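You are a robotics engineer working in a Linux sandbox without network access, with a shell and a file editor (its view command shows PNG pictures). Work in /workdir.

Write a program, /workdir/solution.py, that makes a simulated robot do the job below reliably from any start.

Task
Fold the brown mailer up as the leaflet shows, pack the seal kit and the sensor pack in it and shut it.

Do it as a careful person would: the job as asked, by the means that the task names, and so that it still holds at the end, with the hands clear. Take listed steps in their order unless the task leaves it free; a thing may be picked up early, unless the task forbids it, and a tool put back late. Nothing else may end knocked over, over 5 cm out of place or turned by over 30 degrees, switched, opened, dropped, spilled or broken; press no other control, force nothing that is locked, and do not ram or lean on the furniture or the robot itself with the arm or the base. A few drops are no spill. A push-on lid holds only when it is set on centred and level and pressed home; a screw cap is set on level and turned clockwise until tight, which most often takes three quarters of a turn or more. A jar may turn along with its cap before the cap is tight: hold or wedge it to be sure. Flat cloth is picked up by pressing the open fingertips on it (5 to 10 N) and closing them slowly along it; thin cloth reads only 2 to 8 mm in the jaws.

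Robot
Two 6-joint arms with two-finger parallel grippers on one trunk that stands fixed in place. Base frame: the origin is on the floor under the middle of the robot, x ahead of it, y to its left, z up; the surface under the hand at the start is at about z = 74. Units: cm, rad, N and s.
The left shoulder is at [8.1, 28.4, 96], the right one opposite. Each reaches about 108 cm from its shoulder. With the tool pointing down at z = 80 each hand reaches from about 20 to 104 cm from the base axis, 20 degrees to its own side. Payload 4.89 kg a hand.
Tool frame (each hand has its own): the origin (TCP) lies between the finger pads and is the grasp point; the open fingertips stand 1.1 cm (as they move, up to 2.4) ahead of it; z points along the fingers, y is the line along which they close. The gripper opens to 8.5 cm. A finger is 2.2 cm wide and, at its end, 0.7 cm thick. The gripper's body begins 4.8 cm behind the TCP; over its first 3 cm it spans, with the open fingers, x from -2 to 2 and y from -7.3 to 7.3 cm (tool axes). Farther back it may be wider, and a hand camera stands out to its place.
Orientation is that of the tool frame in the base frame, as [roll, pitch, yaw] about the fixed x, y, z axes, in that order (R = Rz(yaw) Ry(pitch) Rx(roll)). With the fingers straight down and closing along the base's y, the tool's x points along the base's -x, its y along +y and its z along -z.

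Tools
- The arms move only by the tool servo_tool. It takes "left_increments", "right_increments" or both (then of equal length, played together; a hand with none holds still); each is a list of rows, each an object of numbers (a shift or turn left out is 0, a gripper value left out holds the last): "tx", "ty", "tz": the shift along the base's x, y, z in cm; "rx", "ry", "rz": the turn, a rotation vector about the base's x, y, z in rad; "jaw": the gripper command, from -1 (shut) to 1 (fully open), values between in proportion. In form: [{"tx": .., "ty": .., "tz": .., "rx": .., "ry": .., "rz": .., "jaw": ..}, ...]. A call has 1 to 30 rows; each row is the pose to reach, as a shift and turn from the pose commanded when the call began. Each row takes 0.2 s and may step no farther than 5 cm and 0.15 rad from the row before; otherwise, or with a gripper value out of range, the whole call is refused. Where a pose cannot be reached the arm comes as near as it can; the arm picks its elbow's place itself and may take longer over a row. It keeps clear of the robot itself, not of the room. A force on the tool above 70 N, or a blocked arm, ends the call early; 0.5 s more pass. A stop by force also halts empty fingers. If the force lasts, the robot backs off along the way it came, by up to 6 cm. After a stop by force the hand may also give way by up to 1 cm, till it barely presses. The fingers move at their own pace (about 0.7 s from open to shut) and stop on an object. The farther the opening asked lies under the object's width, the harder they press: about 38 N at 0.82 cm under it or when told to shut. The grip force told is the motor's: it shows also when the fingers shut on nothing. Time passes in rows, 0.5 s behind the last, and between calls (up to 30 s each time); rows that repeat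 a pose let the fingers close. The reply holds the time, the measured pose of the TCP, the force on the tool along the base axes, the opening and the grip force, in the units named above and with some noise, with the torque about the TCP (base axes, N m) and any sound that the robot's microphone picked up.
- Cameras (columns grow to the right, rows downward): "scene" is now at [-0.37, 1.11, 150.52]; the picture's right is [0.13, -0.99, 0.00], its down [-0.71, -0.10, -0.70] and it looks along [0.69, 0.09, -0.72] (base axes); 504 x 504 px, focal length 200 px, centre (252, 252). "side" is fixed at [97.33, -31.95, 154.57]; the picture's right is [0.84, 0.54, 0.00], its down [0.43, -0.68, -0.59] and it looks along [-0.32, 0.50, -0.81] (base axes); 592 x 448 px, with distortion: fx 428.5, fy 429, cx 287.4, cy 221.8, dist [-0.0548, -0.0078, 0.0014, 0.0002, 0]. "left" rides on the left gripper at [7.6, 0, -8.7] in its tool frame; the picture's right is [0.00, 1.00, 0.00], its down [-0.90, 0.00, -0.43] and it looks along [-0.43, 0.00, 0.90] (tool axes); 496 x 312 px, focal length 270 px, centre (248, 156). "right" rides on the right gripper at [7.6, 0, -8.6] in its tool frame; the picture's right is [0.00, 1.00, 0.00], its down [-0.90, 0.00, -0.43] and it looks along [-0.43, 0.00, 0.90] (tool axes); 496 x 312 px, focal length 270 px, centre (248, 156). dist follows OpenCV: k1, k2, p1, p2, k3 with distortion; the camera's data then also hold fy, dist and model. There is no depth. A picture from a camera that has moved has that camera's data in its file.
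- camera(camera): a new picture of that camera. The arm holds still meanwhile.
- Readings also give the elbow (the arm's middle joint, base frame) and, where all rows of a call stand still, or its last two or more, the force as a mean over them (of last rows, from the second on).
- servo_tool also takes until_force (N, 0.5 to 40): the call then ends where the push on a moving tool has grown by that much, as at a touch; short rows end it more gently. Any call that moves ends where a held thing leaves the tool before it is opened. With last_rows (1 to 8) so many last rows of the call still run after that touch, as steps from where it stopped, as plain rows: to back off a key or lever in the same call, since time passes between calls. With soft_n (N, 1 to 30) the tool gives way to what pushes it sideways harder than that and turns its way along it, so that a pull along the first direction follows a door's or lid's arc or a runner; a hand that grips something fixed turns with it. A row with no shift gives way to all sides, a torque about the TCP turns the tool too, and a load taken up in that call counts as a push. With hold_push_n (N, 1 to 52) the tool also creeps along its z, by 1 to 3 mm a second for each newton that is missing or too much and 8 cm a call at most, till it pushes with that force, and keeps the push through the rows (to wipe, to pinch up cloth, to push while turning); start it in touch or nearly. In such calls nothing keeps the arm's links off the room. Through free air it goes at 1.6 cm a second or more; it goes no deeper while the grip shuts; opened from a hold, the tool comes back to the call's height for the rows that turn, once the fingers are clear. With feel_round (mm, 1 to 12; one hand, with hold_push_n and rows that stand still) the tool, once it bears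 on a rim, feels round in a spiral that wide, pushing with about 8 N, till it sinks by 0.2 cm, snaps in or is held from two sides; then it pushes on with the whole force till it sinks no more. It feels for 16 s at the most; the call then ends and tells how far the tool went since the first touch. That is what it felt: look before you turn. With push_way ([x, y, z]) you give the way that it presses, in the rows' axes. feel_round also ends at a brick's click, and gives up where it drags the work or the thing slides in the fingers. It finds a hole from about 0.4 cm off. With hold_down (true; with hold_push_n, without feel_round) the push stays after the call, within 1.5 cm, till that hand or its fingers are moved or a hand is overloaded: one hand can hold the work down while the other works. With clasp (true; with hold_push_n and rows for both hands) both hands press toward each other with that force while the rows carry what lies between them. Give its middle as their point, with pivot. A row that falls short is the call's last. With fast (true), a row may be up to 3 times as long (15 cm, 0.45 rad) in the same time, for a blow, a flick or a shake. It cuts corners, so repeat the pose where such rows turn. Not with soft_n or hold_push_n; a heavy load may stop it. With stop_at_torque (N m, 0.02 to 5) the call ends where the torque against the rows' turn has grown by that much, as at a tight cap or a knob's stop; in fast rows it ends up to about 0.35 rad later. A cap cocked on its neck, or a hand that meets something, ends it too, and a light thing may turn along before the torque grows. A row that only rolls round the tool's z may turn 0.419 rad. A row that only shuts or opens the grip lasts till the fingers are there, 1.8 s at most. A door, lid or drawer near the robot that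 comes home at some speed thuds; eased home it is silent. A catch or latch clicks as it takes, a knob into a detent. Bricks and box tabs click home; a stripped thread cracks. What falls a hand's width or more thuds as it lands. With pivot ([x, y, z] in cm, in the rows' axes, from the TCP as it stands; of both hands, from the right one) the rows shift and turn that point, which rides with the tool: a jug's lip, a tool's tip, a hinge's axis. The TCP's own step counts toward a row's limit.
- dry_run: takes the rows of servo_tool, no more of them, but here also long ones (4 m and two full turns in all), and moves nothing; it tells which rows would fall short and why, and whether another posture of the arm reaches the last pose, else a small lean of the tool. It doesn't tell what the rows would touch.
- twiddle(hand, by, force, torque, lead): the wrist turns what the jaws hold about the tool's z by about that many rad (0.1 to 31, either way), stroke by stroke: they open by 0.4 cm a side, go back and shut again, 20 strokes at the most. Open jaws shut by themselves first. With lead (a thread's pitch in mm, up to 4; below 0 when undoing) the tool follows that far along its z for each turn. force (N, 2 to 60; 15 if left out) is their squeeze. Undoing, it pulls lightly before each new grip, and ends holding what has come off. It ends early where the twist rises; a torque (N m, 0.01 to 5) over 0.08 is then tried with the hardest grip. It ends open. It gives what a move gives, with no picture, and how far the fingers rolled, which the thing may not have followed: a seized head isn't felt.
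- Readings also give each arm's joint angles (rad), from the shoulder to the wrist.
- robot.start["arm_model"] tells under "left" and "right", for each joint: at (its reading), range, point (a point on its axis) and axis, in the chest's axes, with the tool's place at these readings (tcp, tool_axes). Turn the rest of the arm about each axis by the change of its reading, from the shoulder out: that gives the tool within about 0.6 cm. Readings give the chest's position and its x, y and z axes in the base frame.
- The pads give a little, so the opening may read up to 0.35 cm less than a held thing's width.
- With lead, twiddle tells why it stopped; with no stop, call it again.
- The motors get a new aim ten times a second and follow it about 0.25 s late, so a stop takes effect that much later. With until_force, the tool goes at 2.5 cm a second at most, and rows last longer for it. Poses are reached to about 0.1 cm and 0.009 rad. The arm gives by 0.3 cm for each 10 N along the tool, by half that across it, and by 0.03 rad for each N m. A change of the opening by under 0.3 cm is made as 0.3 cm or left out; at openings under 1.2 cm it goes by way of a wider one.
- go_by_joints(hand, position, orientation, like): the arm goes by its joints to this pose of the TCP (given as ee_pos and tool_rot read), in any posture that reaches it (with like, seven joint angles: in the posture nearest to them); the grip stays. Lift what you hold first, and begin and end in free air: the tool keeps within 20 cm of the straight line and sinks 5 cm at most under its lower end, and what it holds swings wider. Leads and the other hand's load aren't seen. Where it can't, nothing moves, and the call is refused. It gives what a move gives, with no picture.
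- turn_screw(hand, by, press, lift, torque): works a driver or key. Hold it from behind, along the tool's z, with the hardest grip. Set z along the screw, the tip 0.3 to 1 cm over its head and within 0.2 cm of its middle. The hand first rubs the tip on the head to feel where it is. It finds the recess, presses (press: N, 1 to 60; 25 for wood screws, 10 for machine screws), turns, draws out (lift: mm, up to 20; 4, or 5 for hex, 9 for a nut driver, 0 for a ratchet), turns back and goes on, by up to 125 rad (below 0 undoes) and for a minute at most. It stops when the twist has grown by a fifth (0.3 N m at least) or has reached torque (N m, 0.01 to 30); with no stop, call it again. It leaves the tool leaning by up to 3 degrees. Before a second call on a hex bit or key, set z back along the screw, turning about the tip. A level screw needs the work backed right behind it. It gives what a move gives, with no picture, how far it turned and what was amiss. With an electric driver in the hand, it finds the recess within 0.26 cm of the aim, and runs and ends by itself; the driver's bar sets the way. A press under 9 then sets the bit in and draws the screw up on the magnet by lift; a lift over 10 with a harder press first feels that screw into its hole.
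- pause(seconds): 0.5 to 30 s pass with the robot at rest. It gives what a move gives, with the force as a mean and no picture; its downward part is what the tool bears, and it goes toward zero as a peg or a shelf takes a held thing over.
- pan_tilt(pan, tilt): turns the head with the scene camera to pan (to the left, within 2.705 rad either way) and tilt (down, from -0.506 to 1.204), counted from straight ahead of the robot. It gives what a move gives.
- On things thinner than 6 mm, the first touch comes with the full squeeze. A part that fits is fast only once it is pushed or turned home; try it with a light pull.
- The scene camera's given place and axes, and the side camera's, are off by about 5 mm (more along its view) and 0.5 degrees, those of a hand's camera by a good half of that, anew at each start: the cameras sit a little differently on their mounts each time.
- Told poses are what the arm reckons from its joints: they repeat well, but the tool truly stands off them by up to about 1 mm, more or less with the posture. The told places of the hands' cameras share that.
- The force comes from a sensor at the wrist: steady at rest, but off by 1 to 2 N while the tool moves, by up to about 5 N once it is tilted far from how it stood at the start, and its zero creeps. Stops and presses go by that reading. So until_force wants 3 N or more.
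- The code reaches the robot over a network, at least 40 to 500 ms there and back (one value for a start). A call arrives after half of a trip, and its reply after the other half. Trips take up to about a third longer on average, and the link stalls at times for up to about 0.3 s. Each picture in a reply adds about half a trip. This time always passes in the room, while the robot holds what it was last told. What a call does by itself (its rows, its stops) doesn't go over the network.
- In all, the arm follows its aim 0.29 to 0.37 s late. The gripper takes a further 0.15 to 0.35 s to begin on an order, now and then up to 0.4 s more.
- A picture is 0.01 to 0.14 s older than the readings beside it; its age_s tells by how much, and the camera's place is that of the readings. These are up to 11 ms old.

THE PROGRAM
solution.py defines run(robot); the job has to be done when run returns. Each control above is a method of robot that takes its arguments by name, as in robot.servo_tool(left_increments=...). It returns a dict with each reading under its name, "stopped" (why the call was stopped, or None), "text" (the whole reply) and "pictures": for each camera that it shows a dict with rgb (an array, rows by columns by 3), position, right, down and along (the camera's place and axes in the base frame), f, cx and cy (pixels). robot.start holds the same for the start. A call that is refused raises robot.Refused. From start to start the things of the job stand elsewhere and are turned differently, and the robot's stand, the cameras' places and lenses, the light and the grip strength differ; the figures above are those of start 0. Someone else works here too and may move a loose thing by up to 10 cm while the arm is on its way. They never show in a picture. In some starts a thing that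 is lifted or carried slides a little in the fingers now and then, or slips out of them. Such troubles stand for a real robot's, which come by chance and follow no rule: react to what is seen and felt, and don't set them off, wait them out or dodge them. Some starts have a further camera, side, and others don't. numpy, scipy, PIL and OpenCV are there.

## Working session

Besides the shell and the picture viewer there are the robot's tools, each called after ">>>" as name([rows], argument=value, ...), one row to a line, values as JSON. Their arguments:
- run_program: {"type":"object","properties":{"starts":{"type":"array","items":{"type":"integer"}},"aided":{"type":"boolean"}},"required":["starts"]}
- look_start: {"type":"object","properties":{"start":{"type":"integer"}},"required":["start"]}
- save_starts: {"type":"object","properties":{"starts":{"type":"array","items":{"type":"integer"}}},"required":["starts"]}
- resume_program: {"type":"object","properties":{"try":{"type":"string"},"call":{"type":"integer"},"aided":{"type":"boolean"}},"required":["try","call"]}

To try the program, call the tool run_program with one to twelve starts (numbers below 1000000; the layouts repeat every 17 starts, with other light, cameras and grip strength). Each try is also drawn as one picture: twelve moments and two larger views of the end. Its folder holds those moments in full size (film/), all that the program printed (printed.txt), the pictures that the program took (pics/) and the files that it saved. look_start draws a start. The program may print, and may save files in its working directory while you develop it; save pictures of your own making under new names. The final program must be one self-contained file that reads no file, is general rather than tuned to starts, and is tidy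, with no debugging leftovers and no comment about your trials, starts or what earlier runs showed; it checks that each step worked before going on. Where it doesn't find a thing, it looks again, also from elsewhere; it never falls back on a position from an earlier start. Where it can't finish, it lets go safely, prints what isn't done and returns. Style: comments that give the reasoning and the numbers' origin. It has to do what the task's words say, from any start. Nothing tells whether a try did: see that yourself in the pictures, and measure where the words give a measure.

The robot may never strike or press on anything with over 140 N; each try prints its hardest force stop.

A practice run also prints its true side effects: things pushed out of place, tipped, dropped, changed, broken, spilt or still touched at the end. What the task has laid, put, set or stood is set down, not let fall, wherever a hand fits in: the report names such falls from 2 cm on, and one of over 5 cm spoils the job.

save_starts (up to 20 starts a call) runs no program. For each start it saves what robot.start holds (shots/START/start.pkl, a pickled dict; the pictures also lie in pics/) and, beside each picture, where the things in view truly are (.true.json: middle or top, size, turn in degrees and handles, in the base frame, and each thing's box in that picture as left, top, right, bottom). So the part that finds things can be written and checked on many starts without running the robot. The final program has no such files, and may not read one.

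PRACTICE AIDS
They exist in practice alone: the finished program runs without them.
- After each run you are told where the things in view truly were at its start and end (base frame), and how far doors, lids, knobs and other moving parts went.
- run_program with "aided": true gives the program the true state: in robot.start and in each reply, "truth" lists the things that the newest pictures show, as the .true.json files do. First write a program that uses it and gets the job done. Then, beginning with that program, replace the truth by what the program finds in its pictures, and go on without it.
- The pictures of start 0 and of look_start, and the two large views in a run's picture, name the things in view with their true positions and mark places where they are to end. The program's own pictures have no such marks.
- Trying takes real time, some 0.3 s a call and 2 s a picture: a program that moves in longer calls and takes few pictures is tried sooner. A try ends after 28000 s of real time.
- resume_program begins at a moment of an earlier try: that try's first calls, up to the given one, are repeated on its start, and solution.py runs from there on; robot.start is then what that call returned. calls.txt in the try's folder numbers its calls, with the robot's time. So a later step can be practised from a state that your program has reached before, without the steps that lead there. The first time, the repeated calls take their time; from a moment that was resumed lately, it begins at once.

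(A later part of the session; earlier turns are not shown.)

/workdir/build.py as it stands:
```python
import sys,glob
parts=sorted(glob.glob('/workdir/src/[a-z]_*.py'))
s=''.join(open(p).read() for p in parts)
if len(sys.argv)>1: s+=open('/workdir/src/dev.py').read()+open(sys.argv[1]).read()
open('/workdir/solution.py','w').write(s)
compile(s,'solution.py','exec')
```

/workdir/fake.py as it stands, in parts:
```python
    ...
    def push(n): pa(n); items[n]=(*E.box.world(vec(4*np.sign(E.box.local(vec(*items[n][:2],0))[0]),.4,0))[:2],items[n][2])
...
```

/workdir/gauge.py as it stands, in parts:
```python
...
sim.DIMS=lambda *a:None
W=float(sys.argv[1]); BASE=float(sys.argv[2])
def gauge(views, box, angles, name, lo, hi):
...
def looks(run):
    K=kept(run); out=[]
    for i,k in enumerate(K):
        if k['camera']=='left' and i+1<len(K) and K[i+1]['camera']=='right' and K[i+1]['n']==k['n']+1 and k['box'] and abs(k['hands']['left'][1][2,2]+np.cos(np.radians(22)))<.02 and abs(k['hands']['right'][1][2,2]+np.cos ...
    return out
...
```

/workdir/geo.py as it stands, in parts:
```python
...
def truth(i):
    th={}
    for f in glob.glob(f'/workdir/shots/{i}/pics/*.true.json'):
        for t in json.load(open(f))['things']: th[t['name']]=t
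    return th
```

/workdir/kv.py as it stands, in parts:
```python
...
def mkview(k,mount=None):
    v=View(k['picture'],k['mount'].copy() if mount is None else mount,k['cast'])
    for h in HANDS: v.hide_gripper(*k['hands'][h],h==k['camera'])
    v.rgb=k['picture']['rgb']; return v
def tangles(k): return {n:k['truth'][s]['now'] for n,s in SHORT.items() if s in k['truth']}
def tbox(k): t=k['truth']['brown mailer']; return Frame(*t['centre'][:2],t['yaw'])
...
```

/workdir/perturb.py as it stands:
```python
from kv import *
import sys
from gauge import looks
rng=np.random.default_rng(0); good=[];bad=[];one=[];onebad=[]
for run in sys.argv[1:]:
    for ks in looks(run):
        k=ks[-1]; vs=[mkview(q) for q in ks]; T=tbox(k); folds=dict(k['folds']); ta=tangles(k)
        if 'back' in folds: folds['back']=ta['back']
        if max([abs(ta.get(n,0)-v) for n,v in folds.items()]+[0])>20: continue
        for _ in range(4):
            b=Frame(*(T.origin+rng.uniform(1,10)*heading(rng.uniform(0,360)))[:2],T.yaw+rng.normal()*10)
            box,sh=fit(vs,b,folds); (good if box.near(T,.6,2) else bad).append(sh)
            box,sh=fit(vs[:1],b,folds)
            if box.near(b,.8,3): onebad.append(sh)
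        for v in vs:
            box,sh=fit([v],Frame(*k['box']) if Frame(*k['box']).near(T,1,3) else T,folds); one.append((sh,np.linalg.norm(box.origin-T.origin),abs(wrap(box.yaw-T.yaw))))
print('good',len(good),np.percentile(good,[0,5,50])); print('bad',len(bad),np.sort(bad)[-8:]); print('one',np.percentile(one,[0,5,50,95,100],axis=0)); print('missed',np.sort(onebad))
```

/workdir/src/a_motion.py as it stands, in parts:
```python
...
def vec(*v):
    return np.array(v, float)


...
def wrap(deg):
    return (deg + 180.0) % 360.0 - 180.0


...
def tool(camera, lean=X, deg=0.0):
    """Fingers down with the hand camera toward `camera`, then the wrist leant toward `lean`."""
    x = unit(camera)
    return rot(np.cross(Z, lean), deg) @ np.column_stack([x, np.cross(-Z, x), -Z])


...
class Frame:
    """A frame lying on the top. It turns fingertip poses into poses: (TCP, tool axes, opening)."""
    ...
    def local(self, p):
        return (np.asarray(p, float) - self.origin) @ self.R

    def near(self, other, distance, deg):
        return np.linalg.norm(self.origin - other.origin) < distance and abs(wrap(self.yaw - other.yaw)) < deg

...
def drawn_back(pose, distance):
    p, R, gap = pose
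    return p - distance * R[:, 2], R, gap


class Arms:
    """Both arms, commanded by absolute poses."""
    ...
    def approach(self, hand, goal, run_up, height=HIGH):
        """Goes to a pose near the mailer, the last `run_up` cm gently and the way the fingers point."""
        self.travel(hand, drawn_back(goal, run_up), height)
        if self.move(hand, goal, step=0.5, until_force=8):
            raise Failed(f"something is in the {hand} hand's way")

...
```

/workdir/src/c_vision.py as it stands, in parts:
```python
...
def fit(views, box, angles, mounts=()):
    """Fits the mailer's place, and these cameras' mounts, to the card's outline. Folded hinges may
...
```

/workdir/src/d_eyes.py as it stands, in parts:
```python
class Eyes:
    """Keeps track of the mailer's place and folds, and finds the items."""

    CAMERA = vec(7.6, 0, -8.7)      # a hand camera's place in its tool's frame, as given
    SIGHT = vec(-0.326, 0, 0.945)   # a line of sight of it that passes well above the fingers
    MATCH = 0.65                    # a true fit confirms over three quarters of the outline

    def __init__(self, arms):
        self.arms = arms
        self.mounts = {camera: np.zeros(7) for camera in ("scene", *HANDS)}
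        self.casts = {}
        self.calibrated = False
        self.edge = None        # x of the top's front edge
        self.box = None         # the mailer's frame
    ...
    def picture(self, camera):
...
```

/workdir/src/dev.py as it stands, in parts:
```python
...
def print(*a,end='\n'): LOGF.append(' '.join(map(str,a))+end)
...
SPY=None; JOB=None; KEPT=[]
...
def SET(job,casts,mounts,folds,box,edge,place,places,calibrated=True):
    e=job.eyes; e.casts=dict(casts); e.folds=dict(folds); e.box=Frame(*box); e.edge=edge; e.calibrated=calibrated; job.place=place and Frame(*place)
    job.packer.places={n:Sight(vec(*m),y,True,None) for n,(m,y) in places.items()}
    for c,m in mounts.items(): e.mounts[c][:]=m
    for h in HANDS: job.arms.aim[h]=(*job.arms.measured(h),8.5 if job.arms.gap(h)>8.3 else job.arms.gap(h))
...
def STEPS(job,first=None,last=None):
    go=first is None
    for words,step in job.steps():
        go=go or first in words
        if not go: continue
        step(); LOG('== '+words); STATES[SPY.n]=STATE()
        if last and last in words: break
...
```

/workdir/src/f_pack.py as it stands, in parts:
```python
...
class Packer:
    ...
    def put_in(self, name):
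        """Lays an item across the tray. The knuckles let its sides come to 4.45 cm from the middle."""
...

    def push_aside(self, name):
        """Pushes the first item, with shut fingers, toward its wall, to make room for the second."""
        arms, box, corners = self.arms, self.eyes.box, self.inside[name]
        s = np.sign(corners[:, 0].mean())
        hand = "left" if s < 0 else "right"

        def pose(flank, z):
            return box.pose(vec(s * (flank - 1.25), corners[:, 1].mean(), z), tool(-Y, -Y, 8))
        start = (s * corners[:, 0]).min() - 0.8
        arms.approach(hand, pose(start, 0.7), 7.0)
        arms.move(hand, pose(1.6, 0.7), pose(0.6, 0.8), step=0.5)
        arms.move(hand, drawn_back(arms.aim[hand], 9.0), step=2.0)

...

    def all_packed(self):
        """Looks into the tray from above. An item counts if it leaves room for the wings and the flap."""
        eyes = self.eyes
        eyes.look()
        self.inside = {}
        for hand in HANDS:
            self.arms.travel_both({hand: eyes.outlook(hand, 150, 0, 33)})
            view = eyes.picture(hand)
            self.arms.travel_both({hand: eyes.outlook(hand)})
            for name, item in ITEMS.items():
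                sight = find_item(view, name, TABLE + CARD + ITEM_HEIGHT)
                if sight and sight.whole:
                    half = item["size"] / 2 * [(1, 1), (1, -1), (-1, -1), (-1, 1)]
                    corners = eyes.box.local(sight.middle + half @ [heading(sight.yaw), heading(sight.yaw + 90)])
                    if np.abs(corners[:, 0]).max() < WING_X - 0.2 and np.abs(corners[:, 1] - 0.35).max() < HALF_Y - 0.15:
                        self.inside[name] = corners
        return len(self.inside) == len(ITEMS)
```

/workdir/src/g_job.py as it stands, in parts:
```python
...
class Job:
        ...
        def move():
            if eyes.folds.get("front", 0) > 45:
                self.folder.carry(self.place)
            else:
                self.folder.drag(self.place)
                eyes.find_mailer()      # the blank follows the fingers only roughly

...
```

```bash
cd /workdir && cat kv.py; grep -v ' \. ' runs/032_start7/log.txt | cut -c1-170 | head -190
```

```text
from sim import *
import sim,pickle
SHORT={'front':'F','back':'B','lid':'Lid','flap':'T'}
for a_,b_ in (('left','l'),('right','r')):
    SHORT.update({a_+' front ear':b_+'fe',a_+' back ear':b_+'be',a_+' outer':b_+'O',a_+' rim':b_+'W',a_+' inner':b_+'I',a_+' wing':b_+'G'})
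def kept(r): return pickle.load(open(glob.glob(f'/workdir/runs/{r}/kept.pkl')[0],'rb'))
def mkview(k,mount=None):
    v=View(k['picture'],k['mount'].copy() if mount is None else mount,k['cast'])
    for h in HANDS: v.hide_gripper(*k['hands'][h],h==k['camera'])
    v.rgb=k['picture']['rgb']; return v
def tangles(k): return {n:k['truth'][s]['now'] for n,s in SHORT.items() if s in k['truth']}
def tbox(k): t=k['truth']['brown mailer']; return Frame(*t['centre'][:2],t['yaw'])
def overlay(v,box,ang,s=1.0,crop=None):
    im=cv2.resize(np.ascontiguousarray(v.rgb[...,::-1]),None,fx=s,fy=s,interpolation=cv2.INTER_CUBIC)
    if box is not None:
        c,_=cv2.findContours(silhouette(v,box,ang,4),cv2.RETR_LIST,cv2.CHAIN_APPROX_NONE)
        for q in c:
            q=((q[::12,0]+.5)/4*s).astype(int); im[q[:,1].clip(0,im.shape[0]-1),q[:,0].clip(0,im.shape[1]-1)]=(0,0,255)
    h=cv2.resize(v.seen,im.shape[1::-1])==0; im[h]=im[h]*.7+np.array([40,20,0])
    return im
def sheet(ims,n,fn):
    ims=list(ims)+[ims[0]*0]*(-len(ims)%n); cv2.imwrite(fn,np.vstack([np.hstack(ims[k:k+n]) for k in range(0,len(ims),n)]))
3 search 0.86
3 FIT find_mailer t4 [68.7 -1. ] -27.8 q0.82 err [0.59 2.11] 0.7 
5 ITEM survey seal kit [75. 31.] 90 True 0.9 err [-0.23 -0.09] 1 z74.8
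5 ITEM survey sensor pack not seen
6 ITEM survey seal kit not seen
6 ITEM survey sensor pack [ 64.6 -17.3] 143 True 0.94 err [-0.27  0.25] 2 z74.8
9 ITEM pick seal kit [75.1 31.1] 88 True 0.98 err [-0.15  0.01] -1 z74.8
10 JUMP seal kit [75.2, 31.1, 74.8] -91.0 -> [76.4, 38.7, 74.8] -91.0 [array([75., 31., 78.]), array([ 57., -36., 106.])]
An attempt failed: the seal kit is not in the jaws.
19 ITEM survey seal kit [76.3 38.5] 90 True 0.88 err [-0.08 -0.22] 1 z74.8
19 ITEM survey sensor pack not seen
20 ITEM survey seal kit not seen
20 ITEM survey sensor pack [ 64.6 -17.3] 143 True 0.94 err [-0.27  0.26] 2 z74.8
23 ITEM pick seal kit [76.3 38.7] 89 True 0.98 err [-0.1  -0.05] 0 z74.8
27 JUMP seal kit [76.3, 38.7, 74.8] -91.0 -> [79.6, 41.0, 76.5] 180.0 [array([79., 41., 78.]), array([ 57., -36., 106.])]
28 JUMP seal kit [79.6, 41.0, 76.5] 180.0 -> [79.6, 40.9, 74.8] 180.0 [array([79., 41., 76.]), array([ 57., -36., 106.])]
33 ITEM pick sensor pack [ 64.9 -17.5] 142 True 0.97 err [-0.01  0.11] 1 z74.8
37 JUMP sensor pack [64.9, -17.5, 74.8] -39.0 -> [79.6, -41.1, 76.6] -1.0 [array([ 56.,  36., 106.]), array([ 79., -41.,  78.])]
38 JUMP sensor pack [79.6, -41.1, 76.6] -1.0 -> [79.6, -41.1, 74.8] -1.0 [array([ 56.,  36., 106.]), array([ 79., -41.,  77.])]
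43 ITEM survey seal kit [79.3 40.6] 1 True 0.9 err [-0.3  -0.25] 1 z74.8
43 ITEM survey sensor pack not seen
44 ITEM survey seal kit not seen
44 ITEM survey sensor pack [ 79.5 -40.8] 179 True 0.92 err [-0.11  0.26] -1 z74.8
48 SEEN t93 [67.2 -2.8] -28.3 q0.98 err [ 0.09 -0.18] 0.1 
53 FIT confirm t105 [67.2 -2.8] -28.3 q1.00 err [ 0.08 -0.15] 0.1 
55 JUMP brown mailer [67.2, -2.6, 74.1] -28.0 -> [64.7, -5.9, 74.1] -8.0 [array([65., -3., 75.]), array([ 59., -17., 103.])]
56 JUMP brown mailer [64.7, -5.9, 74.1] -8.0 -> [67.3, -4.4, 74.1] -5.0 [array([67., -1., 75.]), array([ 59., -17., 103.])]
62 search 0.92
62 FIT find_mailer t125 [68.3 -3.1] -6.1 q0.89 err [0.9  1.29] -1.6 
65 SEEN t130 [67.3 -4.5] -5.2 q0.98 err [ 0.03 -0.19] -0.5 
70 FIT confirm t143 [67.3 -4.5] -5.1 q0.98 err [ 0.01 -0.13] -0.3 
72 JUMP brown mailer [67.3, -4.4, 74.1] -5.0 -> [65.9, -2.3, 74.2] -5.0 [array([ 58.,  17., 103.]), array([66.,  2., 76.])]
73 JUMP brown mailer [65.9, -2.3, 74.2] -5.0 -> [67.4, -4.0, 74.1] -1.0 [array([ 58.,  17., 103.]), array([68., -0., 75.])]
78 search 0.90
78 FIT find_mailer t159 [68.4 -2.7] -2.0 q0.88 err [0.93 1.28] -0.9 
81 SEEN t163 [67.3 -4.1] -1.2 q0.98 err [-0.08 -0.13] 0.0 
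95 FIT calibrate t200 [67.3 -4. ] -1.1 q0.96 err [-0.13 -0.01] 0.1 
98 SEEN t203 [67.2 -4. ] -1.1 q0.98 err [-0.15 -0.01] 0.1 
98 == lay the blank ready M[0.2 0. ] 0 
103 FIT confirm t215 [67.3 -4. ] -1.1 q0.98 err [-0.12 -0.02] 0.1 
125 SEEN t284 [67.3 -4.1] -1.0 q0.97 err [-0.07 -0.  ] 0.2 F82/85
125 == raise the front wall M[0.1 0. ] 0 F85 lfe-8 rfe-8
130 FIT confirm t298 [67.3 -4.1] -1.0 q0.96 err [-0.15 -0.02] -0.0 
155 SEEN t385 [67.4 -4.2] -1.3 q0.96 err [-0.14  0.09] 0.2 B86/86
155 == raise the back wall M[ 0.1 -0.1] -1 F85 B86 lfe-8 lbe-8 rfe-8 rbe-8
158 search 0.84
158 FIT find_mailer t392 [67.6 -3. ] -2.4 q0.84 err [0.09 1.26] -0.2 
163 JUMP brown mailer [67.4, -4.2, 74.2] -1.0 -> [61.1, -2.9, 74.2] -90.0 [array([56.,  1., 79.]), array([ 55., -36., 106.])]
168 SEEN t416 [61. -3.] -89.7 q0.88 err [-0.01 -0.09] 0.3 B82/82
168 == turn the box M[0.  0.1] -0 F85 B82 lfe-8 lbe-8 rfe-8 rbe-8
173 FIT confirm t430 [61. -3.] -89.7 q0.87 err [ 0.01 -0.06] -0.1 
191 SEEN t509 [61. -3.] -89.8 q0.93 err [-0.01 -0.04] 0.2 F76/80 B80/79 rfe90/90 rbe90/89
191 == fold the right ears in M[0. 0.] -0 F80 B79 lfe-8 lbe-8 rfe90 rbe89
196 FIT confirm t524 [60.9 -3. ] -90.1 q0.86 err [ 0.01 -0.08] -0.3 
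224 SEEN t630 [60.9 -3. ] -89.7 q0.98 err [-0.01 -0.1 ] 0.3 F82/86 B86/86 lfe90/92 lbe90/89
224 == fold the left ears in M[0.  0.1] -0 F86 B86 lG4 lfe92 lbe89 rfe90 rbe89
227 search 0.95
227 FIT find_mailer t638 [62.2 -1.7] -90.2 q0.99 err [-1.31  1.18] -0.2 
232 FIT confirm t654 [60.9 -3. ] -89.7 q0.97 err [-0.02 -0.11] -0.1 
252 SEEN t704 [60.9 -3. ] -89.6 q0.98 err [ 0.03 -0.04] 0.4 lO50/50 B86/86
252 == raise the left side M[-0.  0.] -0 F86 B86 lG4 lfe92 lbe89 lO50 rfe90 rbe89
257 FIT confirm t718 [60.9 -3. ] -89.8 q0.98 err [ 0.03 -0.02] -0.0 
276 heard click, click
284 SEEN t782 [60.8 -3. ] -89.8 q0.98 err [ 0.01 -0.09] -0.3 lO90/90 lW96/84 lI94/95 B90/88
284 == roll the left side in M[-0.   0.1] -0 F88 B88 lG4 lfe89 lbe89 lO90 lW84 lI95 rfe90 rbe89
289 FIT confirm t797 [60.8 -3. ] -89.7 q0.98 err [-0.02 -0.11] -0.1 
309 SEEN t848 [60.7 -3. ] -89.7 q0.98 err [-0.04 -0.05] -0.2 rO50/50 B88/88
309 == raise the right side M[0.  0.1] -0 F88 B88 lG4 lfe89 lbe89 lO90 lW84 lI95 rfe90 rbe89 rO50
312 search 0.94
312 FIT find_mailer t856 [62.  -1.8] -89.6 q1.00 err [-1.19  1.23] -0.1 
317 FIT confirm t872 [60.8 -2.9] -89.6 q0.97 err [-0.11  0.  ] 0.1 
336 heard click, click
344 SEEN t938 [60.8 -2.9] -89.5 q0.98 err [-0.06 -0.03] 0.1 rO88/90 rW80/84 rI82/95 B90/89
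344 == roll the right side in M[0.1 0. ] -0 F89 B89 lG4 lfe89 lbe89 lO90 lW84 lI95 rfe89 rbe90 rO90 rW84 rI95
346 ITEM pick seal kit [79.5 40.9] 180 True 0.96 err [-0.1  -0.03] -0 z74.8
350 JUMP seal kit [79.6, 40.9, 74.8] 180.0 -> [60.2, 17.1, 76.5] -180.0 [array([60., 17., 78.]), array([ 52., -20., 109.])]
351 ITEM slide seal kit [60.1 17. ] 0 True 1.0 err [-0.09 -0.01] 0 z76.5
351 SLIDE [-0.02 -0.1   0.01]
353 FIT confirm t958 [60.8 -2.9] -89.7 q0.98 err [-0.1 -0. ] -0.1 
354 JUMP seal kit [60.2, 17.0, 76.5] -180.0 -> [60.4, -1.2, 82.5] -180.0 [array([60., -1., 84.]), array([ 52., -20., 109.])]
355 ITEM slide seal kit [60.2 -1.2] 0 True 1.0 err [-0.16 -0.09] 0 z82.5
355 SLIDE [-0.03 -0.03  0.  ]
357 JUMP seal kit [61.3, -1.2, 82.5] -180.0 -> [61.3, -1.2, 75.1] -180.0 [array([61., -1., 77.]), array([ 52., -20., 109.])]
362 SEEN t978 [60.8 -2.9] -89.6 q0.97 err [-0.06 -0.02] 0.1 B90/89
365 ITEM all_packed seal kit [61.2 -1.2] 0 True 0.91 err [-0.07 -0.12] 0 z75.1
365 ITEM all_packed sensor pack not seen
368 ITEM all_packed seal kit [61.2 -1.1] 0 True 0.92 err [-0.07 -0.05] 0 z75.1
368 ITEM all_packed sensor pack not seen
368 INSIDE {'seal kit': (array([-4.3, -3.1]), array([0.7, 4.1]))}
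371 JUMP seal kit [61.3, -1.1, 75.1] -180.0 -> [61.8, 1.0, 75.1] 172.0 [array([61., -4., 77.]), array([ 52., -20., 109.])]
375 SEEN t1008 [60.8 -2.9] -89.5 q0.97 err [-0.05 -0.03] 0.1 B90/89
378 ITEM all_packed seal kit [61.6  0.9] 172 True 0.91 err [-0.16 -0.08] 0 z75.1
378 ITEM all_packed sensor pack not seen
381 ITEM all_packed seal kit [61.7  1. ] 172 True 0.92 err [-0.14 -0.04] -0 z75.1
381 ITEM all_packed sensor pack not seen
381 INSIDE {'seal kit': (array([-6.9, -3. ]), array([-0.9,  4.9]))}
388 SEEN t1038 [60.8 -2.9] -89.6 q0.97 err [-0.1  -0.03] 0.1 B90/89
391 ITEM all_packed seal kit [61.7  1. ] 172 True 0.91 err [-0.15 -0.09] 0 z75.1
391 ITEM all_packed sensor pack not seen
394 ITEM all_packed seal kit [61.7  1.1] 172 True 0.92 err [-0.13 -0.05] 0 z75.1
394 ITEM all_packed sensor pack not seen
394 INSIDE {'seal kit': (array([-6.9, -3. ]), array([-1. ,  4.8]))}
401 SEEN t1068 [60.8 -2.9] -89.6 q0.97 err [-0.09 -0.02] 0.1 B90/89
404 ITEM all_packed seal kit [61.7  1. ] 172 True 0.91 err [-0.15 -0.1 ] 0 z75.1
404 ITEM all_packed sensor pack not seen
407 ITEM all_packed seal kit [61.7  1. ] 172 True 0.92 err [-0.14 -0.05] 0 z75.1
407 ITEM all_packed sensor pack not seen
407 INSIDE {'seal kit': (array([-6.9, -3. ]), array([-1. ,  4.8]))}
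414 SEEN t1097 [60.8 -2.9] -89.5 q0.97 err [-0.09 -0.03] 0.2 B90/89
417 ITEM all_packed seal kit [61.7  1. ] 172 True 0.91 err [-0.13 -0.08] -0 z75.1
417 ITEM all_packed sensor pack not seen
420 ITEM all_packed seal kit [61.7  1.1] 172 True 0.92 err [-0.14 -0.02] 0 z75.1
420 ITEM all_packed sensor pack not seen
420 INSIDE {'seal kit': (array([-7., -3.]), array([-1. ,  4.8]))}
427 SEEN t1127 [60.8 -2.9] -89.5 q0.97 err [-0.06 -0.03] 0.1 B90/89
430 ITEM all_packed seal kit [61.7  1.1] 172 True 0.91 err [-0.13 -0.03] 0 z75.1
430 ITEM all_packed sensor pack not seen
433 ITEM all_packed seal kit [61.7  1.1] 172 True 0.92 err [-0.14  0.03] 0 z75.1
433 ITEM all_packed sensor pack not seen
433 INSIDE {'seal kit': (array([-7.1, -3. ]), array([-1.1,  4.8]))}
435 ITEM pick sensor pack [ 79.5 -41. ] 179 True 0.97 err [-0.05  0.08] -1 z74.8
439 JUMP sensor pack [79.6, -41.1, 74.8] -1.0 -> [63.6, -25.9, 74.8] 0.0 [array([ 52.,  15., 109.]), array([ 60., -23.,  78.])]
441 ITEM slide sensor pack [ 61.1 -25.4] 1 False None err [-2.54  0.53] 1 z74.8
An attempt failed: the sensor pack has slipped.
449 SEEN t1168 [60.8 -2.9] -89.5 q0.98 err [-0.09 -0.02] 0.2 B90/89
452 ITEM all_packed seal kit [61.6  1.1] 172 True 0.91 err [-0.15 -0.03] 0 z75.1
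452 ITEM all_packed sensor pack not seen
455 ITEM all_packed seal kit [61.7  1.1] 172 True 0.92 err [-0.1 -0. ] 0 z75.1
455 ITEM all_packed sensor pack [ 63.5 -25.9] 0 True 0.95 err [-0.14  0.04] 0 z74.8
455 INSIDE {'seal kit': (array([-7., -3.]), array([-1. ,  4.9]))}
457 ITEM survey sensor pack not seen
458 ITEM survey sensor pack [ 63.5 -25.9] 180 True 0.91 err [-0.15 -0.02] -0 z74.8
461 ITEM pick sensor pack [ 63.5 -25.9] 180 True 0.97 err [-0.09 -0.03] -0 z74.8
465 JUMP sensor pack [63.6, -25.9, 74.8] 0.0 -> [60.5, -23.0, 76.6] 1.0 [array([ 55.,  36., 106.]), array([ 60., -23.,  78.])]
466 ITEM slide sensor pack [ 60.5 -22.9] 0 True 1.0 err [0.04 0.07] -1 z76.6
466 SLIDE [0.02 0.02 0.01]
468 FIT confirm t1202 [60.8 -2.9] -89.1 q0.98 err [-0.1  -0.05] 0.6 
469 JUMP sensor pack [60.5, -23.0, 76.6] 1.0 -> [60.3, -5.1, 82.5] 1.0 [array([ 52.,  15., 109.]), array([60., -5., 84.])]
470 ITEM slide sensor pack [60.3 -5.1] 1 True 1.0 err [ 0.01 -0.04] -0 z82.6
470 SLIDE [ 0.02 -0.    0.01]
472 JUMP sensor pack [61.2, -5.1, 82.6] 1.0 -> [61.3, -5.1, 75.1] 1.0 [array([ 52.,  15., 109.]), array([61., -5., 77.])]
477 SEEN t1220 [60.8 -2.9] -89.5 q0.97 err [-0.1  -0.03] 0.2 B90/89
480 ITEM all_packed seal kit [61.7  1.1] 172 True 0.91 err [-0.14 -0.07] -0 z75.1
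480 ITEM all_packed sensor pack [61.2 -5.2] 1 True 0.94 err [-0.13 -0.09] -0 z75.1
483 ITEM all_packed seal kit [61.7  1.2] 172 True 0.92 err [-0.13 -0.01] 0 z75.1
483 ITEM all_packed sensor pack [61.2 -5.1] 1 True 0.94 err [-0.11 -0.05] -0 z75.1
483 INSIDE {'seal kit': (array([-7.1, -3. ]), array([-1.1,  4.9])), 'sensor pack': (array([ 0. , -3.6]), array([4.5, 4.4]))}
483 == pack the seal kit and the sensor pack M[0.1 0. ] -0 F89 B89 lG4 lfe89 lbe89 lO90 lW84 lI95 rfe89 rbe89 rO90 rW84 rI95
486 search 0.84
486 FIT find_mailer t1239 [62.1 -1.7] -90.3 q1.00 err [-1.31  1.28] -0.6 
491 FIT confirm t1255 [60.8 -3. ] -89.4 q0.98 err [ 0.02 -0.01] 0.1 
504 SEEN t1302 [60.8 -2.8] -88.0 q0.99 err [-0.08 -0.04] 0.3 lG98/96 B88/89
504 == fold the left wing M[0.1 0. ] 0 F90 B89 Lid-2 lG96 rG-2 lfe89 lbe89 lO90 lW84 lI95 rfe89 rbe89 rO90 rW84 rI95
509 FIT confirm t1316 [60.8 -2.7] -88.4 q0.99 err [-0.17  0.02] -0.2 
522 SEEN t1363 [60.7 -2.9] -89.1 q0.99 err [-0.03 -0.07] -0.1 rG96/96 B88/89
522 == fold the right wing M[0.  0.1] 0 F90 B89 lG96 rG96 lfe89 lbe89 lO90 lW84 lI95 rfe89 rbe89 rO90 rW84 rI95
527 FIT confirm t1379 [60.7 -2.8] -89.6 q0.99 err [-0.06 -0.07] -0.8 
542 SEEN t1414 [60.9 -3. ] -89.3 q0.99 err [-0.05 -0.01] -0.3 Lid0/-1 T46/44 B88/89
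542 == crease the flap M[0. 0.] 0 F90 B89 T44 lG96 rG96 lfe89 lbe89 lO90 lW84 lI95 rfe89 rbe89 rO90 rW84 rI95
545 search 0.79
545 FIT find_mailer t1422 [62.2 -1.7] -89.5 q1.00 err [-1.27  1.33] -0.5 
550 FIT confirm t1438 [60.9 -2.9] -89.6 q1.00 err [-0.09  0.03] -0.3 
569 SEEN t1497 [60.9 -3. ] -89.2 q1.00 err [-0.01 -0.05] -0.2 Lid92/92 T82/88 B90/91
569 == shut the lid M[0.  0.1] 0 F89 B91 Lid92 T88 lG95 rG96 lfe90 lbe90 lO90 lW84 lI95 rfe89 rbe90 rO90 rW84 rI95
572 search 0.90
572 FIT find_mailer t1505 [62.2 -1.7] -89.3 q1.00 err [-1.25  1.26] -0.3 
573 == take the hands away M[0.  0.1] 0 F89 B91 Lid92 T88 lG95 rG96 lfe90 lbe90 lO90 lW84 lI95 rfe89 rbe90 rO90 rW84 rI95
```

```bash
cd /workdir && for s in 6 10; do echo == $s; grep -E 'INSIDE|SLIDE|attempt|STOP|SHORT|heard' runs/032_start$s/log.txt | cut -c1-170; done; grep -E 'push_aside' runs/032_start7/log.txt | cut -c1-70 | head -8; for s in 7 6; do grep -E 'shut_lid' runs/032_start$s/log.txt | sed 's/ lfe.*//' | cut -c1-150; done
```

```text
== 6
265 heard click, click
326 heard click, click
341 SLIDE [ 0.01  0.01 -0.01]
345 SLIDE [ 0.01  0.03 -0.01]
358 INSIDE {'seal kit': (array([-4.3, -3.1]), array([0.7, 4.1]))}
371 INSIDE {'seal kit': (array([-6.7, -3.2]), array([-1.4,  4.1]))}
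378 SLIDE [-0.15  0.04  0.1 ]
382 SLIDE [-0.14  0.07  0.13]
395 INSIDE {'seal kit': (array([-6.6, -3.2]), array([-1.4,  4.1])), 'sensor pack': (array([ 0.1, -3.6]), array([4.6, 4.4]))}
== 10
275 heard click, click
335 heard click, click
350 SLIDE [ 0.04 -0.04 -0.02]
354 SLIDE [ 0.03 -0.06 -0.03]
367 INSIDE {'seal kit': (array([-4.3, -3.2]), array([0.8, 4. ]))}
380 INSIDE {'seal kit': (array([-6.4, -3.2]), array([-1.4,  4.1]))}
388 SLIDE [-0.03 -0.06 -0.09]
392 SLIDE [ 0.   -0.07 -0.1 ]
405 INSIDE {'seal kit': (array([-6.7, -3.2]), array([-1.5,  4.1])), 'sensor pack': (array([ 0. , -3.6]), array([4.5, 4.5]))}
370 . push_aside/approach l[2.78 0.38 0.78] F[ 0.4 -0.4 -0.2] g0.00/27
371 . pack/push_aside l[0.67 0.4  0.85] F[ 0.3 -0.5 -0.3] g0.00/28 M[0
372 . pack/push_aside l[ 0.66 -0.89  9.73] F[ 0.4 -0.2 -0.5] g0.00/28 
383 . push_aside/approach l[1.16 0.86 0.79] F[ 0.9 -0.3 -0.2] g0.00/27
384 . pack/push_aside l[0.6  0.84 0.81] F[ 0.3 -0.3 -0.3] g0.00/26 M[0
385 . pack/push_aside l[ 0.67 -0.42  9.73] F[ 0.4 -0.1 -0.6] g0.00/26 
396 . push_aside/approach l[1.09 0.83 0.75] F[ 0.3 -0.4  0. ] g0.00/27
397 . pack/push_aside l[0.59 0.82 0.82] F[ 0.3 -0.2  0. ] g0.00/27 M[0
552 . shut_lid/travel r[-0.07  8.12 19.08] F[ 0.3 -0.   0.5] g4.05/0 M[0.  0.1] 0 F90 B89 T44 lG96 rG96
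554 . fold/shut_lid r[-0.07 -2.91  7.44] F[-0.6 -3.1  5.5] g4.08/1 M[0.  0.1] 0 F90 B91 Lid69 T102 lG96 rG96
555 . fold/shut_lid r[-0.08 -2.93  7.22] F[-1.5 -0.6  3.4] g4.05/0 M[0.  0.1] 0 F90 B91 Lid69 T102 lG96 rG96
556 . fold/shut_lid r[-0.08 -3.04  7.26] F[-1.   1.9  5.9] g4.08/2 M[0.  0.1] 0 F89 B91 Lid70 T102 lG96 rG96
557 . fold/shut_lid r[-0.07 -3.26  7.1 ] F[-0.5  1.1  4.2] g4.08/1 M[0.  0.1] 0 F89 B91 Lid73 T101 lG96 rG96
558 . fold/shut_lid r[-0.06 -3.41  6.9 ] F[-1.   0.9  3.6] g4.05/1 M[0.  0.1] 0 F89 B91 Lid78 T99 lG96 rG96
559 . fold/shut_lid r[-0.09 -3.56  6.62] F[-0.3  2.   3. ] g4.08/1 M[0.  0.1] 0 F89 B91 Lid82 T97 lG96 rG96
560 . fold/shut_lid r[-0.09 -3.59  6.27] F[0.1 0.7 3. ] g4.05/1 M[0.  0.1] 0 F89 B91 Lid85 T94 lG95 rG96
561 . fold/shut_lid r[-0.09 -3.45  5.46] F[ 0.6  1.2 10.2] g4.13/2 M[0.  0.1] 0 F89 B91 Lid92 T88 lG95 rG96
563 . shut_lid/move_by r[-0.05 -3.53 10.07] F[-0.2  0.4 -0.1] g4.05/0 M[0.  0.1] 0 F89 B91 Lid92 T88 lG95 rG96
464 . shut_lid/travel r[-0.05  8.16 19.14] F[-0.4 -1.5  0. ] g4.04/0 M[0.1 0. ] -0 F90 B89 T44 lG96 rG97
466 . fold/shut_lid r[-0.06 -2.84  7.54] F[-0.7 -5.3  2.9] g4.08/1 M[0.1 0. ] -0 F90 B91 Lid69 T106 lG96 rG97
467 . fold/shut_lid r[-0.05 -2.96  7.36] F[ 0.3 -4.   1.2] g4.08/2 M[0.1 0. ] -0 F90 B91 Lid70 T102 lG96 rG97
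468 . fold/shut_lid r[-0.04 -2.98  7.23] F[-0.8 -0.9  1.2] g4.08/1 M[0.1 0. ] -0 F90 B91 Lid70 T102 lG96 rG97
469 . fold/shut_lid r[-0.05 -3.2   7.19] F[ 0.1 -1.9  2.3] g4.08/1 M[0.1 0. ] -0 F89 B91 Lid72 T102 lG96 rG97
470 . fold/shut_lid r[-0.04 -3.4   6.98] F[-0.6  0.   1.8] g4.08/1 M[0.1 0. ] -0 F89 B91 Lid77 T100 lG96 rG97
471 . fold/shut_lid r[-0.07 -3.49  6.72] F[-1.4 -1.7  1.9] g4.04/0 M[0.1 0. ] -0 F89 B91 Lid81 T98 lG96 rG97
472 . fold/shut_lid r[-0.06 -3.55  6.32] F[-0.8 -1.1  1.9] g4.04/1 M[0.1 0. ] -0 F89 B91 Lid84 T95 lG96 rG97
473 . fold/shut_lid r[-0.07 -3.44  5.48] F[ 0.5 -3.1  6.8] g4.12/1 M[0.1 0. ] -0 F89 B91 Lid92 T88 lG96 rG97
475 . shut_lid/move_by r[-0.04 -3.53 10.15] F[-0.6 -1.  -0.9] g4.04/0 M[0.1 0. ] -0 F89 B91 Lid92 T88 lG96 rG97
```

```bash
cd /workdir && sed -i 's/^W=float(sys.argv\[1\]); BASE=float(sys.argv\[2\])/W,BASE=0.1,0.3/' gauge.py && (timeout 500 python3 perturb.py 032_start6 032_start7 032_start10 > /tmp/p.txt 2>&1; cat /tmp/p.txt); for s in 6 10; do grep -E 'SEEN.*/|search' runs/032_start$s/log.txt | sed -E 's/ t[0-9]+ \[[^]]*\] [-0-9.]+//' | cut -c1-120; done
```

```text
good 127 [0.35 0.7  0.97]
bad 137 [0.39 0.41 0.43 0.43 0.43 0.98 0.99 0.99]
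one [[0.57 0.02 0.  ]
 [0.87 0.03 0.03]
 [0.98 0.12 0.32]
 [1.   0.44 0.88]
 [1.   0.7  1.75]]
missed [0.   0.01 0.04 0.04 0.08 0.1  0.21 0.26]
3 search 0.93
52 search 0.92
68 search 0.91
114 SEEN q0.96 err [-0.08 -0.01] -0.0 F82/86
144 SEEN q0.97 err [-0.02  0.1 ] 0.1 B86/84
147 search 0.84
157 SEEN q0.86 err [-0.01 -0.03] 0.1 B82/81
180 SEEN q0.94 err [-0.04 -0.11] -0.0 F76/80 B78/77 rfe90/91 rbe88/90
213 SEEN q0.98 err [ 0.02 -0.04] 0.0 F82/86 B86/84 lfe92/91 lbe92/89
216 search 0.93
241 SEEN q0.99 err [ 0.03 -0.04] -0.1 lO50/50 B86/84
273 SEEN q0.98 err [0.03 0.02] -0.3 lO90/90 lW96/85 lI94/94 B90/88
299 SEEN q0.97 err [0.01 0.03] -0.5 rO50/50 B88/88
302 search 0.91
334 SEEN q0.97 err [-0.07  0.03] -0.1 rO88/90 rW72/86 rI92/94 B90/89
352 SEEN q0.98 err [-0.07  0.07] -0.3 B90/89
365 SEEN q0.97 err [-0.04  0.03] -0.2 B90/89
389 SEEN q0.97 err [-0.08  0.05] -0.0 B90/89
398 search 0.83
416 SEEN q0.97 err [-0.05  0.03] 0.1 lG98/96 B88/89
434 SEEN q0.97 err [-0.11  0.01] -0.0 rG94/97 B88/89
454 SEEN q0.96 err [-0.11 -0.  ] -0.2 Lid2/-1 T42/44 B88/89
457 search 0.79
481 SEEN q1.00 err [-0.09  0.07] -0.0 Lid90/92 T84/88 B92/91
484 search 0.88
3 search 0.94
40 search 0.93
57 search 0.91
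73 search 0.91
120 SEEN q0.96 err [0.08 0.02] -0.1 F84/86
150 SEEN q0.95 err [0.02 0.16] -0.1 B86/85
153 search 0.86
163 SEEN q0.82 err [0.05 0.11] -0.5 B82/82
186 SEEN q0.85 err [-0.01  0.15] -0.5 F78/82 B78/78 rfe88/90 rbe92/91
219 SEEN q0.98 err [-0.03  0.19] -0.4 F86/86 B86/85 lfe88/90 lbe92/91
222 search 0.93
247 SEEN q0.97 err [-0.05  0.11] -0.4 lO50/50 B86/85
283 SEEN q0.98 err [-0.04  0.24] -0.5 lO90/90 lW72/85 lI92/95 B90/88
308 SEEN q0.96 err [0.06 0.14] -0.3 rO50/50 B88/88
311 search 0.93
343 SEEN q0.98 err [-0.08  0.18] -0.0 rO88/90 rW72/87 rI90/92 B90/89
361 SEEN q0.97 err [-0.07  0.19] -0.0 B90/89
374 SEEN q0.97 err [-0.05  0.2 ] -0.0 B90/89
399 SEEN q0.98 err [-0.08  0.2 ] -0.0 B90/89
408 search 0.82
426 SEEN q0.99 err [-0.02  0.24] 0.1 lG98/98 B88/89
444 SEEN q0.99 err [0.03 0.26] -0.0 rG96/96 B88/89
464 SEEN q0.96 err [0.02 0.25] -0.1 Lid2/-1 T38/45 B88/89
467 search 0.76
492 SEEN q1.00 err [-0.09  0.23] -0.5 Lid92/91 T82/88 B90/91
495 search 0.86
```

```bash
cd /workdir && cat > one.py <<'E'
from kv import *
import sys
from gauge import looks
for run in sys.argv[1:]:
    for ks in looks(run):
        k=ks[-1]; vs=[mkview(q) for q in ks]; T=tbox(k); folds=dict(k['folds']); ta=tangles(k)
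        if 'back' in folds: folds['back']=ta['back']
        if max([abs(ta.get(n,0)-v) for n,v in folds.items()]+[0])>20: continue
        for v,q in zip(vs,ks):
            box,sh=fit([v],Frame(*k['box']) if Frame(*k['box']).near(T,1,3) else T,folds)
            if sh<.85 or not box.near(T,.4,1.2): print(run,q['n'],q['camera'],round(sh,2),T.local(box.origin)[:2].round(2),round(wrap(box.yaw-T.yaw),1),len(folds))
E
python3 one.py 032_start6 032_start7 032_start10; grep -h 'FIT confirm' runs/032_start*/log.txt | awk '{print $0}' | sed -E 's/.* q/q/' | sort | head -8; cat t.py t_full.py; python3 - <<'E'
d=eval(open('/workdir/runs/032_start7/states.txt').read()); print(list(d))
E
```

```text
032_start6 35 left 0.76 [-0.63  0.22] 0.5 0
032_start6 36 right 0.95 [-0.28  0.49] 0.4 0
032_start6 54 left 0.98 [-0.16  0.61] 0.1 0
032_start6 55 right 0.99 [-0.13  0.62] 0.1 0
032_start6 70 left 0.99 [-0.09  0.7 ] 0.1 0
032_start6 71 right 0.98 [-0.11  0.67] 0.0 0
032_start6 156 left 0.84 [-0.01 -0.05] -0.0 2
032_start6 434 right 0.98 [-0.19  0.05] -1.8 14
032_start10 23 left 0.89 [-0.22 -0.45] 0.3 0
032_start10 24 right 0.57 [-0.37  0.03] 0.2 0
032_start10 162 left 0.8 [0.07 0.12] -0.6 2
032_start10 185 left 0.85 [0.08 0.16] -0.5 4
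q0.78 err [0.1  0.11] -0.4 
q0.86 err [ 0.01 -0.08] -0.3 
q0.87 err [ 0.01 -0.06] -0.1 
q0.88 err [0.02 0.11] -0.2 
q0.90 err [ 0.03 -0.13] -0.2 
q0.90 err [-0.11 -0.02] 0.0 
q0.94 err [-0.04 -0.01] 0.2 
q0.95 err [-0.17  0.06] -0.3 
def trial(job):
    for words,step in job.steps():
        step(); LOG('== '+words); STATES[SPY.n]=STATE()
        if any(w in words for w in ('back wall','left ears','raise the right','pack the','crease','shut')):
            box=job.eyes.box; job.eyes.find_mailer(); job.eyes.box=box
def trial(job): STEPS(job)
[98, 125, 155, 168, 191, 224, 252, 284, 309, 344, 483, 504, 522, 542, 569, 573]
```

```bash
cd /workdir && python3 - <<'E'
import re
p='src/f_pack.py'; s=open(p).read()
a=s.index('    def push_aside'); b=s.index('    def all_packed')
s=s[:a]+'''    def push_aside(self, s, near):
        """Pushes the first item with shut fingers toward the wall on side s, to make room for the second.
        `near` are its two inner corners. If it lies askew, the one that lags gets more of the push."""
        arms, box, hand = self.arms, self.eyes.box, "left" if s < 0 else "right"
        y = np.clip(np.average(near[:, 1], weights=np.exp(-s * near[:, 0])), -1.5, 2.0)

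        def pose(flank, z):
            return box.pose(vec(s * (flank - 1.25), y, z), tool(-Y, -Y, 8))
        arms.approach(hand, pose((s * near[:, 0]).min() - 0.8, 0.7), 7.0)
        arms.move(hand, pose(1.6, 0.7), pose(0.6, 0.8), step=0.5)
        arms.move(hand, drawn_back(arms.aim[hand], 9.0), step=2.0)

    def pack(self):
        """Does the next thing that the tray's contents call for."""
        for name in (name for name in ITEMS if name not in self.inside):
            for corners in self.inside.values():
                s = np.sign(corners[:, 0].mean())
                near = corners[np.argsort(s * corners[:, 0])[:2]]
                # The second item will reach to the tray's middle, and a finger 1.2 cm past it.
                if (s * near[:, 0]).min() < 0.4 or s * near[:, 0].mean() < 1.2:
                    return self.push_aside(s, near)
            return self.put_in(name)

'''+s[b:]
open(p,'w').write(s)
p='src/d_eyes.py'; s=open(p).read()
s=s.replace("MATCH = 0.65                    # a true fit confirms over three quarters of the outline","MATCH = 0.6                     # a true fit confirms over three quarters of the outline, a false one under half")
open(p,'w').write(s)
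d=eval(open('/workdir/runs/032_start7/states.txt').read())
st=d[344]
open('t.py','w').write(f'''
def trial(job):
    SET(job,**{st!r})
    arms,box=job.arms,job.eyes.box; hand='left'; s=-1; y=0.5
    def pose(flank, z): return box.pose(vec(s * (flank - 1.25), y, z), tool(-Y, -Y, 8))
    arms.approach(hand, pose(-1.5, 0.7), 7.0)
    for f in np.arange(-1.0,1.7,0.4):
        arms.move(hand, pose(f, 0.7), step=0.5); t=SPY.truth['seal kit']; print('   kit',box.local(t['centre']).round(2),t['yaw'],t['tilt'])
    job.eyes.picture('left'); job.eyes.picture('right')
''')
E
python3 build.py t.py; grep -n -E '^36[89]|^37[01]' runs/032_start7/calls.txt | cut -c1-120
```

```text
368:368 991.3 s servo_tool
369:369 995.5 s servo_tool
370:370 999.4 s servo_tool
371:371 1002.3 s servo_tool
```

>>> resume_program(try="032_start7", call=368, aided=true)

```text
start 7: the program ran to its end; ended at 1007 s after 11 calls; force stops 0; side effects: none; picture: runs/033_start7/film.png
truly, at the start (base frame, cm): brown mailer middle [67.2, -2.6, 74.1], turned -28.0 degrees; seal kit middle [75.2, 31.1, 74.8], turned -91.0 degrees; brown mailer inside top [67.4, -2.3, 74.3], turned -28.0 degrees; sensor pack middle [64.9, -17.6, 74.8], turned -39.0 degrees; brown mailer left lid wing middle [66.2, 16.0, 74.1], turned to 0.0 degrees (shut 90.0, open 0.0); brown mailer right front ear middle [73.0, -14.6, 74.1], turned to -0.0 degrees (shut 90.0, open 0.0); brown mailer tuck flap middle [78.2, 17.9, 74.1], turned to -0.0 degrees (shut 90.0, open 0.0); brown mailer front wall middle [63.4, -9.6, 74.1], turned to 0.0 degrees (shut 90.0, open 0.0); brown mailer lid middle [74.7, 11.4, 74.1], turned to -0.0 degrees (shut 90.0, open 0.0); brown mailer left back ear middle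 [61.4, 9.4, 74.1], turned to 0.0 degrees (shut 90.0, open 0.0); brown mailer back wall middle [71.0, 4.5, 74.1], turned to -0.0 degrees (shut 90.0, open 0.0); brown mailer right outer wall middle [77.4, -8.1, 74.1], turned to -0.0 degrees (shut 90.0, open 0.0); brown mailer right wall top middle [80.2, -9.5, 74.1], turned to 0.0 degrees (shut 90.0, open 0.0); brown mailer right inner wall middle [82.8, -11.0, 74.1], turned to 0.0 degrees (shut 90.0, open 0.0); brown mailer left front ear middle [54.0, -4.4, 74.1], turned to -0.0 degrees (shut 90.0, open 0.0); brown mailer right lid wing middle [83.3, 6.9, 74.1], turned to 0.0 degrees (shut 90.0, open 0.0)
truly, at the end (base frame, cm): brown mailer middle [60.8, -3.0, 74.1], turned -90.0 degrees; seal kit middle [61.3, 1.0, 75.1], turned -180.0 degrees; brown mailer inside top [61.2, -3.0, 74.3], turned -90.0 degrees; sensor pack middle [79.6, -41.1, 74.8], turned 0.0 degrees; brown mailer back wall middle [66.1, -3.0, 76.9], turned to 89.4 degrees (shut 90.0, open 0.0); brown mailer front wall middle [55.5, -3.0, 76.9], turned to 89.4 degrees (shut 90.0, open 0.0); brown mailer left inner wall middle [60.7, 5.2, 77.0], turned to 95.1 degrees (shut 90.0, open 0.0); brown mailer right inner wall middle [60.8, -11.1, 77.0], turned to 95.2 degrees (shut 90.0, open 0.0); brown mailer left outer wall middle [60.7, 5.9, 76.9], turned to 89.5 degrees (shut 90.0, open 0.0); brown mailer left wall top middle [60.7, 5.5, 79.7], turned to 84.1 degrees (shut 90.0, open 0.0); brown mailer left back ear middle [63.7, 5.5, 76.8], turned to 89.4 degrees (shut 90.0, open 0.0); brown mailer left front ear middle [57.8, 5.5, 76.8], turned to 89.4 degrees (shut 90.0, open 0.0); brown mailer right outer wall middle [60.8, -11.8, 76.9],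 turned to 89.5 degrees (shut 90.0, open 0.0); brown mailer right wall top middle [60.8, -11.5, 79.7], turned to 84.0 degrees (shut 90.0, open 0.0); brown mailer lid middle [66.1, -3.0, 84.7], turned to 0.3 degrees (shut 90.0, open 0.0); brown mailer right back ear middle [63.8, -11.5, 76.8], turned to 89.4 degrees (shut 90.0, open 0.0)
truly, parts that move: brown mailer left lid wing turns from 90 (shut) to 0 (open) degrees: 0 at the start, 0 to 15.4 on the way, 4 at the end; brown mailer right front ear turns from 90 (shut) to 0 (open) degrees: -0 at the start, -18.7 to 151.3 on the way, 89.4 at the end; brown mailer tuck flap turns from 90 (shut) to 0 (open) degrees: -0 at the start, -0 to 3.3 on the way, 1.3 at the end; brown mailer front wall turns from 90 (shut) to 0 (open) degrees: 0 at the start, 0 to 142.9 on the way, 89.4 at the end; brown mailer lid turns from 90 (shut) to 0 (open) degrees: -0 at the start, -0 to 9.5 on the way, 0.3 at the end; brown mailer left back ear turns from 90 (shut) to 0 (open) degrees: 0 at the start, -19.5 to 150.5 on the way, 89.4 at the end; brown mailer back wall turns from 90 (shut) to 0 (open) degrees: -0 at the start, -0 to 144.6 on the way, 89.4 at the end; brown mailer right outer wall turns from 90 (shut) to 0 (open) degrees: -0 at the start, -0 to 90.5 on the way, 89.5 at the end
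   kit [-3.94  0.56  1.1 ] -180.0 0
```

```bash
cd /workdir && cut -c1-90 runs/033_start7/log.txt; ls runs/033_start7 runs/033_start7/pics | head -30
```

```text
1 . approach/travel l[ 2.7  -0.49  7.65] F[ 0.8 -0.4 -0.3] g0.00/27 M[0.1 0. ] -0 F89 B89 
2 . trial/approach l[2.72 0.5  0.73] F[ 0.5 -0.4 -0.1] g0.00/27 M[0.1 0. ] -0 F89 B89 lG4 
3 . run/trial l[2.2  0.5  0.74] F[ 0.8 -0.3 -0.3] g0.00/28 M[0.1 0. ] -0 F89 B89 lG4 lfe89
   kit [-1.84  0.54  1.1 ] -180.0 0
4 . run/trial l[1.8  0.5  0.72] F[ 0.9 -0.3  0. ] g0.00/28 M[0.1 0. ] -0 F89 B89 lG4 lfe89
   kit [-1.94  0.55  1.1 ] 180.0 0
5 . run/trial l[1.34 0.5  0.72] F[ 0.9 -0.1  0.1] g0.00/28 M[0.1 0. ] -0 F89 B89 lG4 lfe89
   kit [-2.34  0.55  1.1 ] 180.0 0
6 . run/trial l[1.02 0.49 0.71] F[ 1.3 -0.1 -0.6] g0.00/28 M[0.1 0. ] -0 F89 B89 lG4 lfe89
   kit [-2.74  0.55  1.1 ] 179.0 0
7 . run/trial l[0.6  0.52 0.73] F[ 1.1 -0.  -0.4] g0.00/27 M[0.1 0. ] -0 F89 B89 lG4 lfe89
   kit [-3.14  0.56  1.1 ] -180.0 0
8 . run/trial l[0.19 0.51 0.73] F[ 0.9  0.1 -0.4] g0.00/27 M[0.1 0. ] -0 F89 B89 lG4 lfe89
   kit [-3.54  0.56  1.1 ] -180.0 0
9 . run/trial l[-0.2   0.52  0.71] F[ 0.6 -0.3 -0.3] g0.00/28 M[0.1 0. ] -0 F89 B89 lG4 lf
   kit [-3.94  0.56  1.1 ] -180.0 0
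runs/033_start7:
calls.txt
film
film.png
kept.pkl
log.txt
pics
printed.txt
solution.py
states.txt

runs/033_start7/pics:
430_left.json
430_left.png
431_right.json
431_right.png
```

```bash
cd /workdir && sed -i 's/arms.move(hand, pose(1.6, 0.7), pose(0.6, 0.8), step=0.5)/arms.move(hand, pose(1.6, 0.7), pose(0.6, 0.8), step=0.3)/' src/f_pack.py && python3 - <<'E'
d=eval(open('/workdir/runs/032_start7/states.txt').read())
st=d[542]
open('/workdir/t.py','w').write(f'''
def trial(job):
    SET(job,**{st!r})
    mv=Arms.move
    def move(self,hand,*poses,**k):
        if len(poses)==36:
            for i in range(0,36,3): mv(self,hand,*poses[i:i+3],**k)
        else: return mv(self,hand,*poses,**k)
    Arms.move=move
    STEPS(job,'shut the lid','shut the lid')
''')
E
python3 build.py t.py
```

```text
(no output)
```

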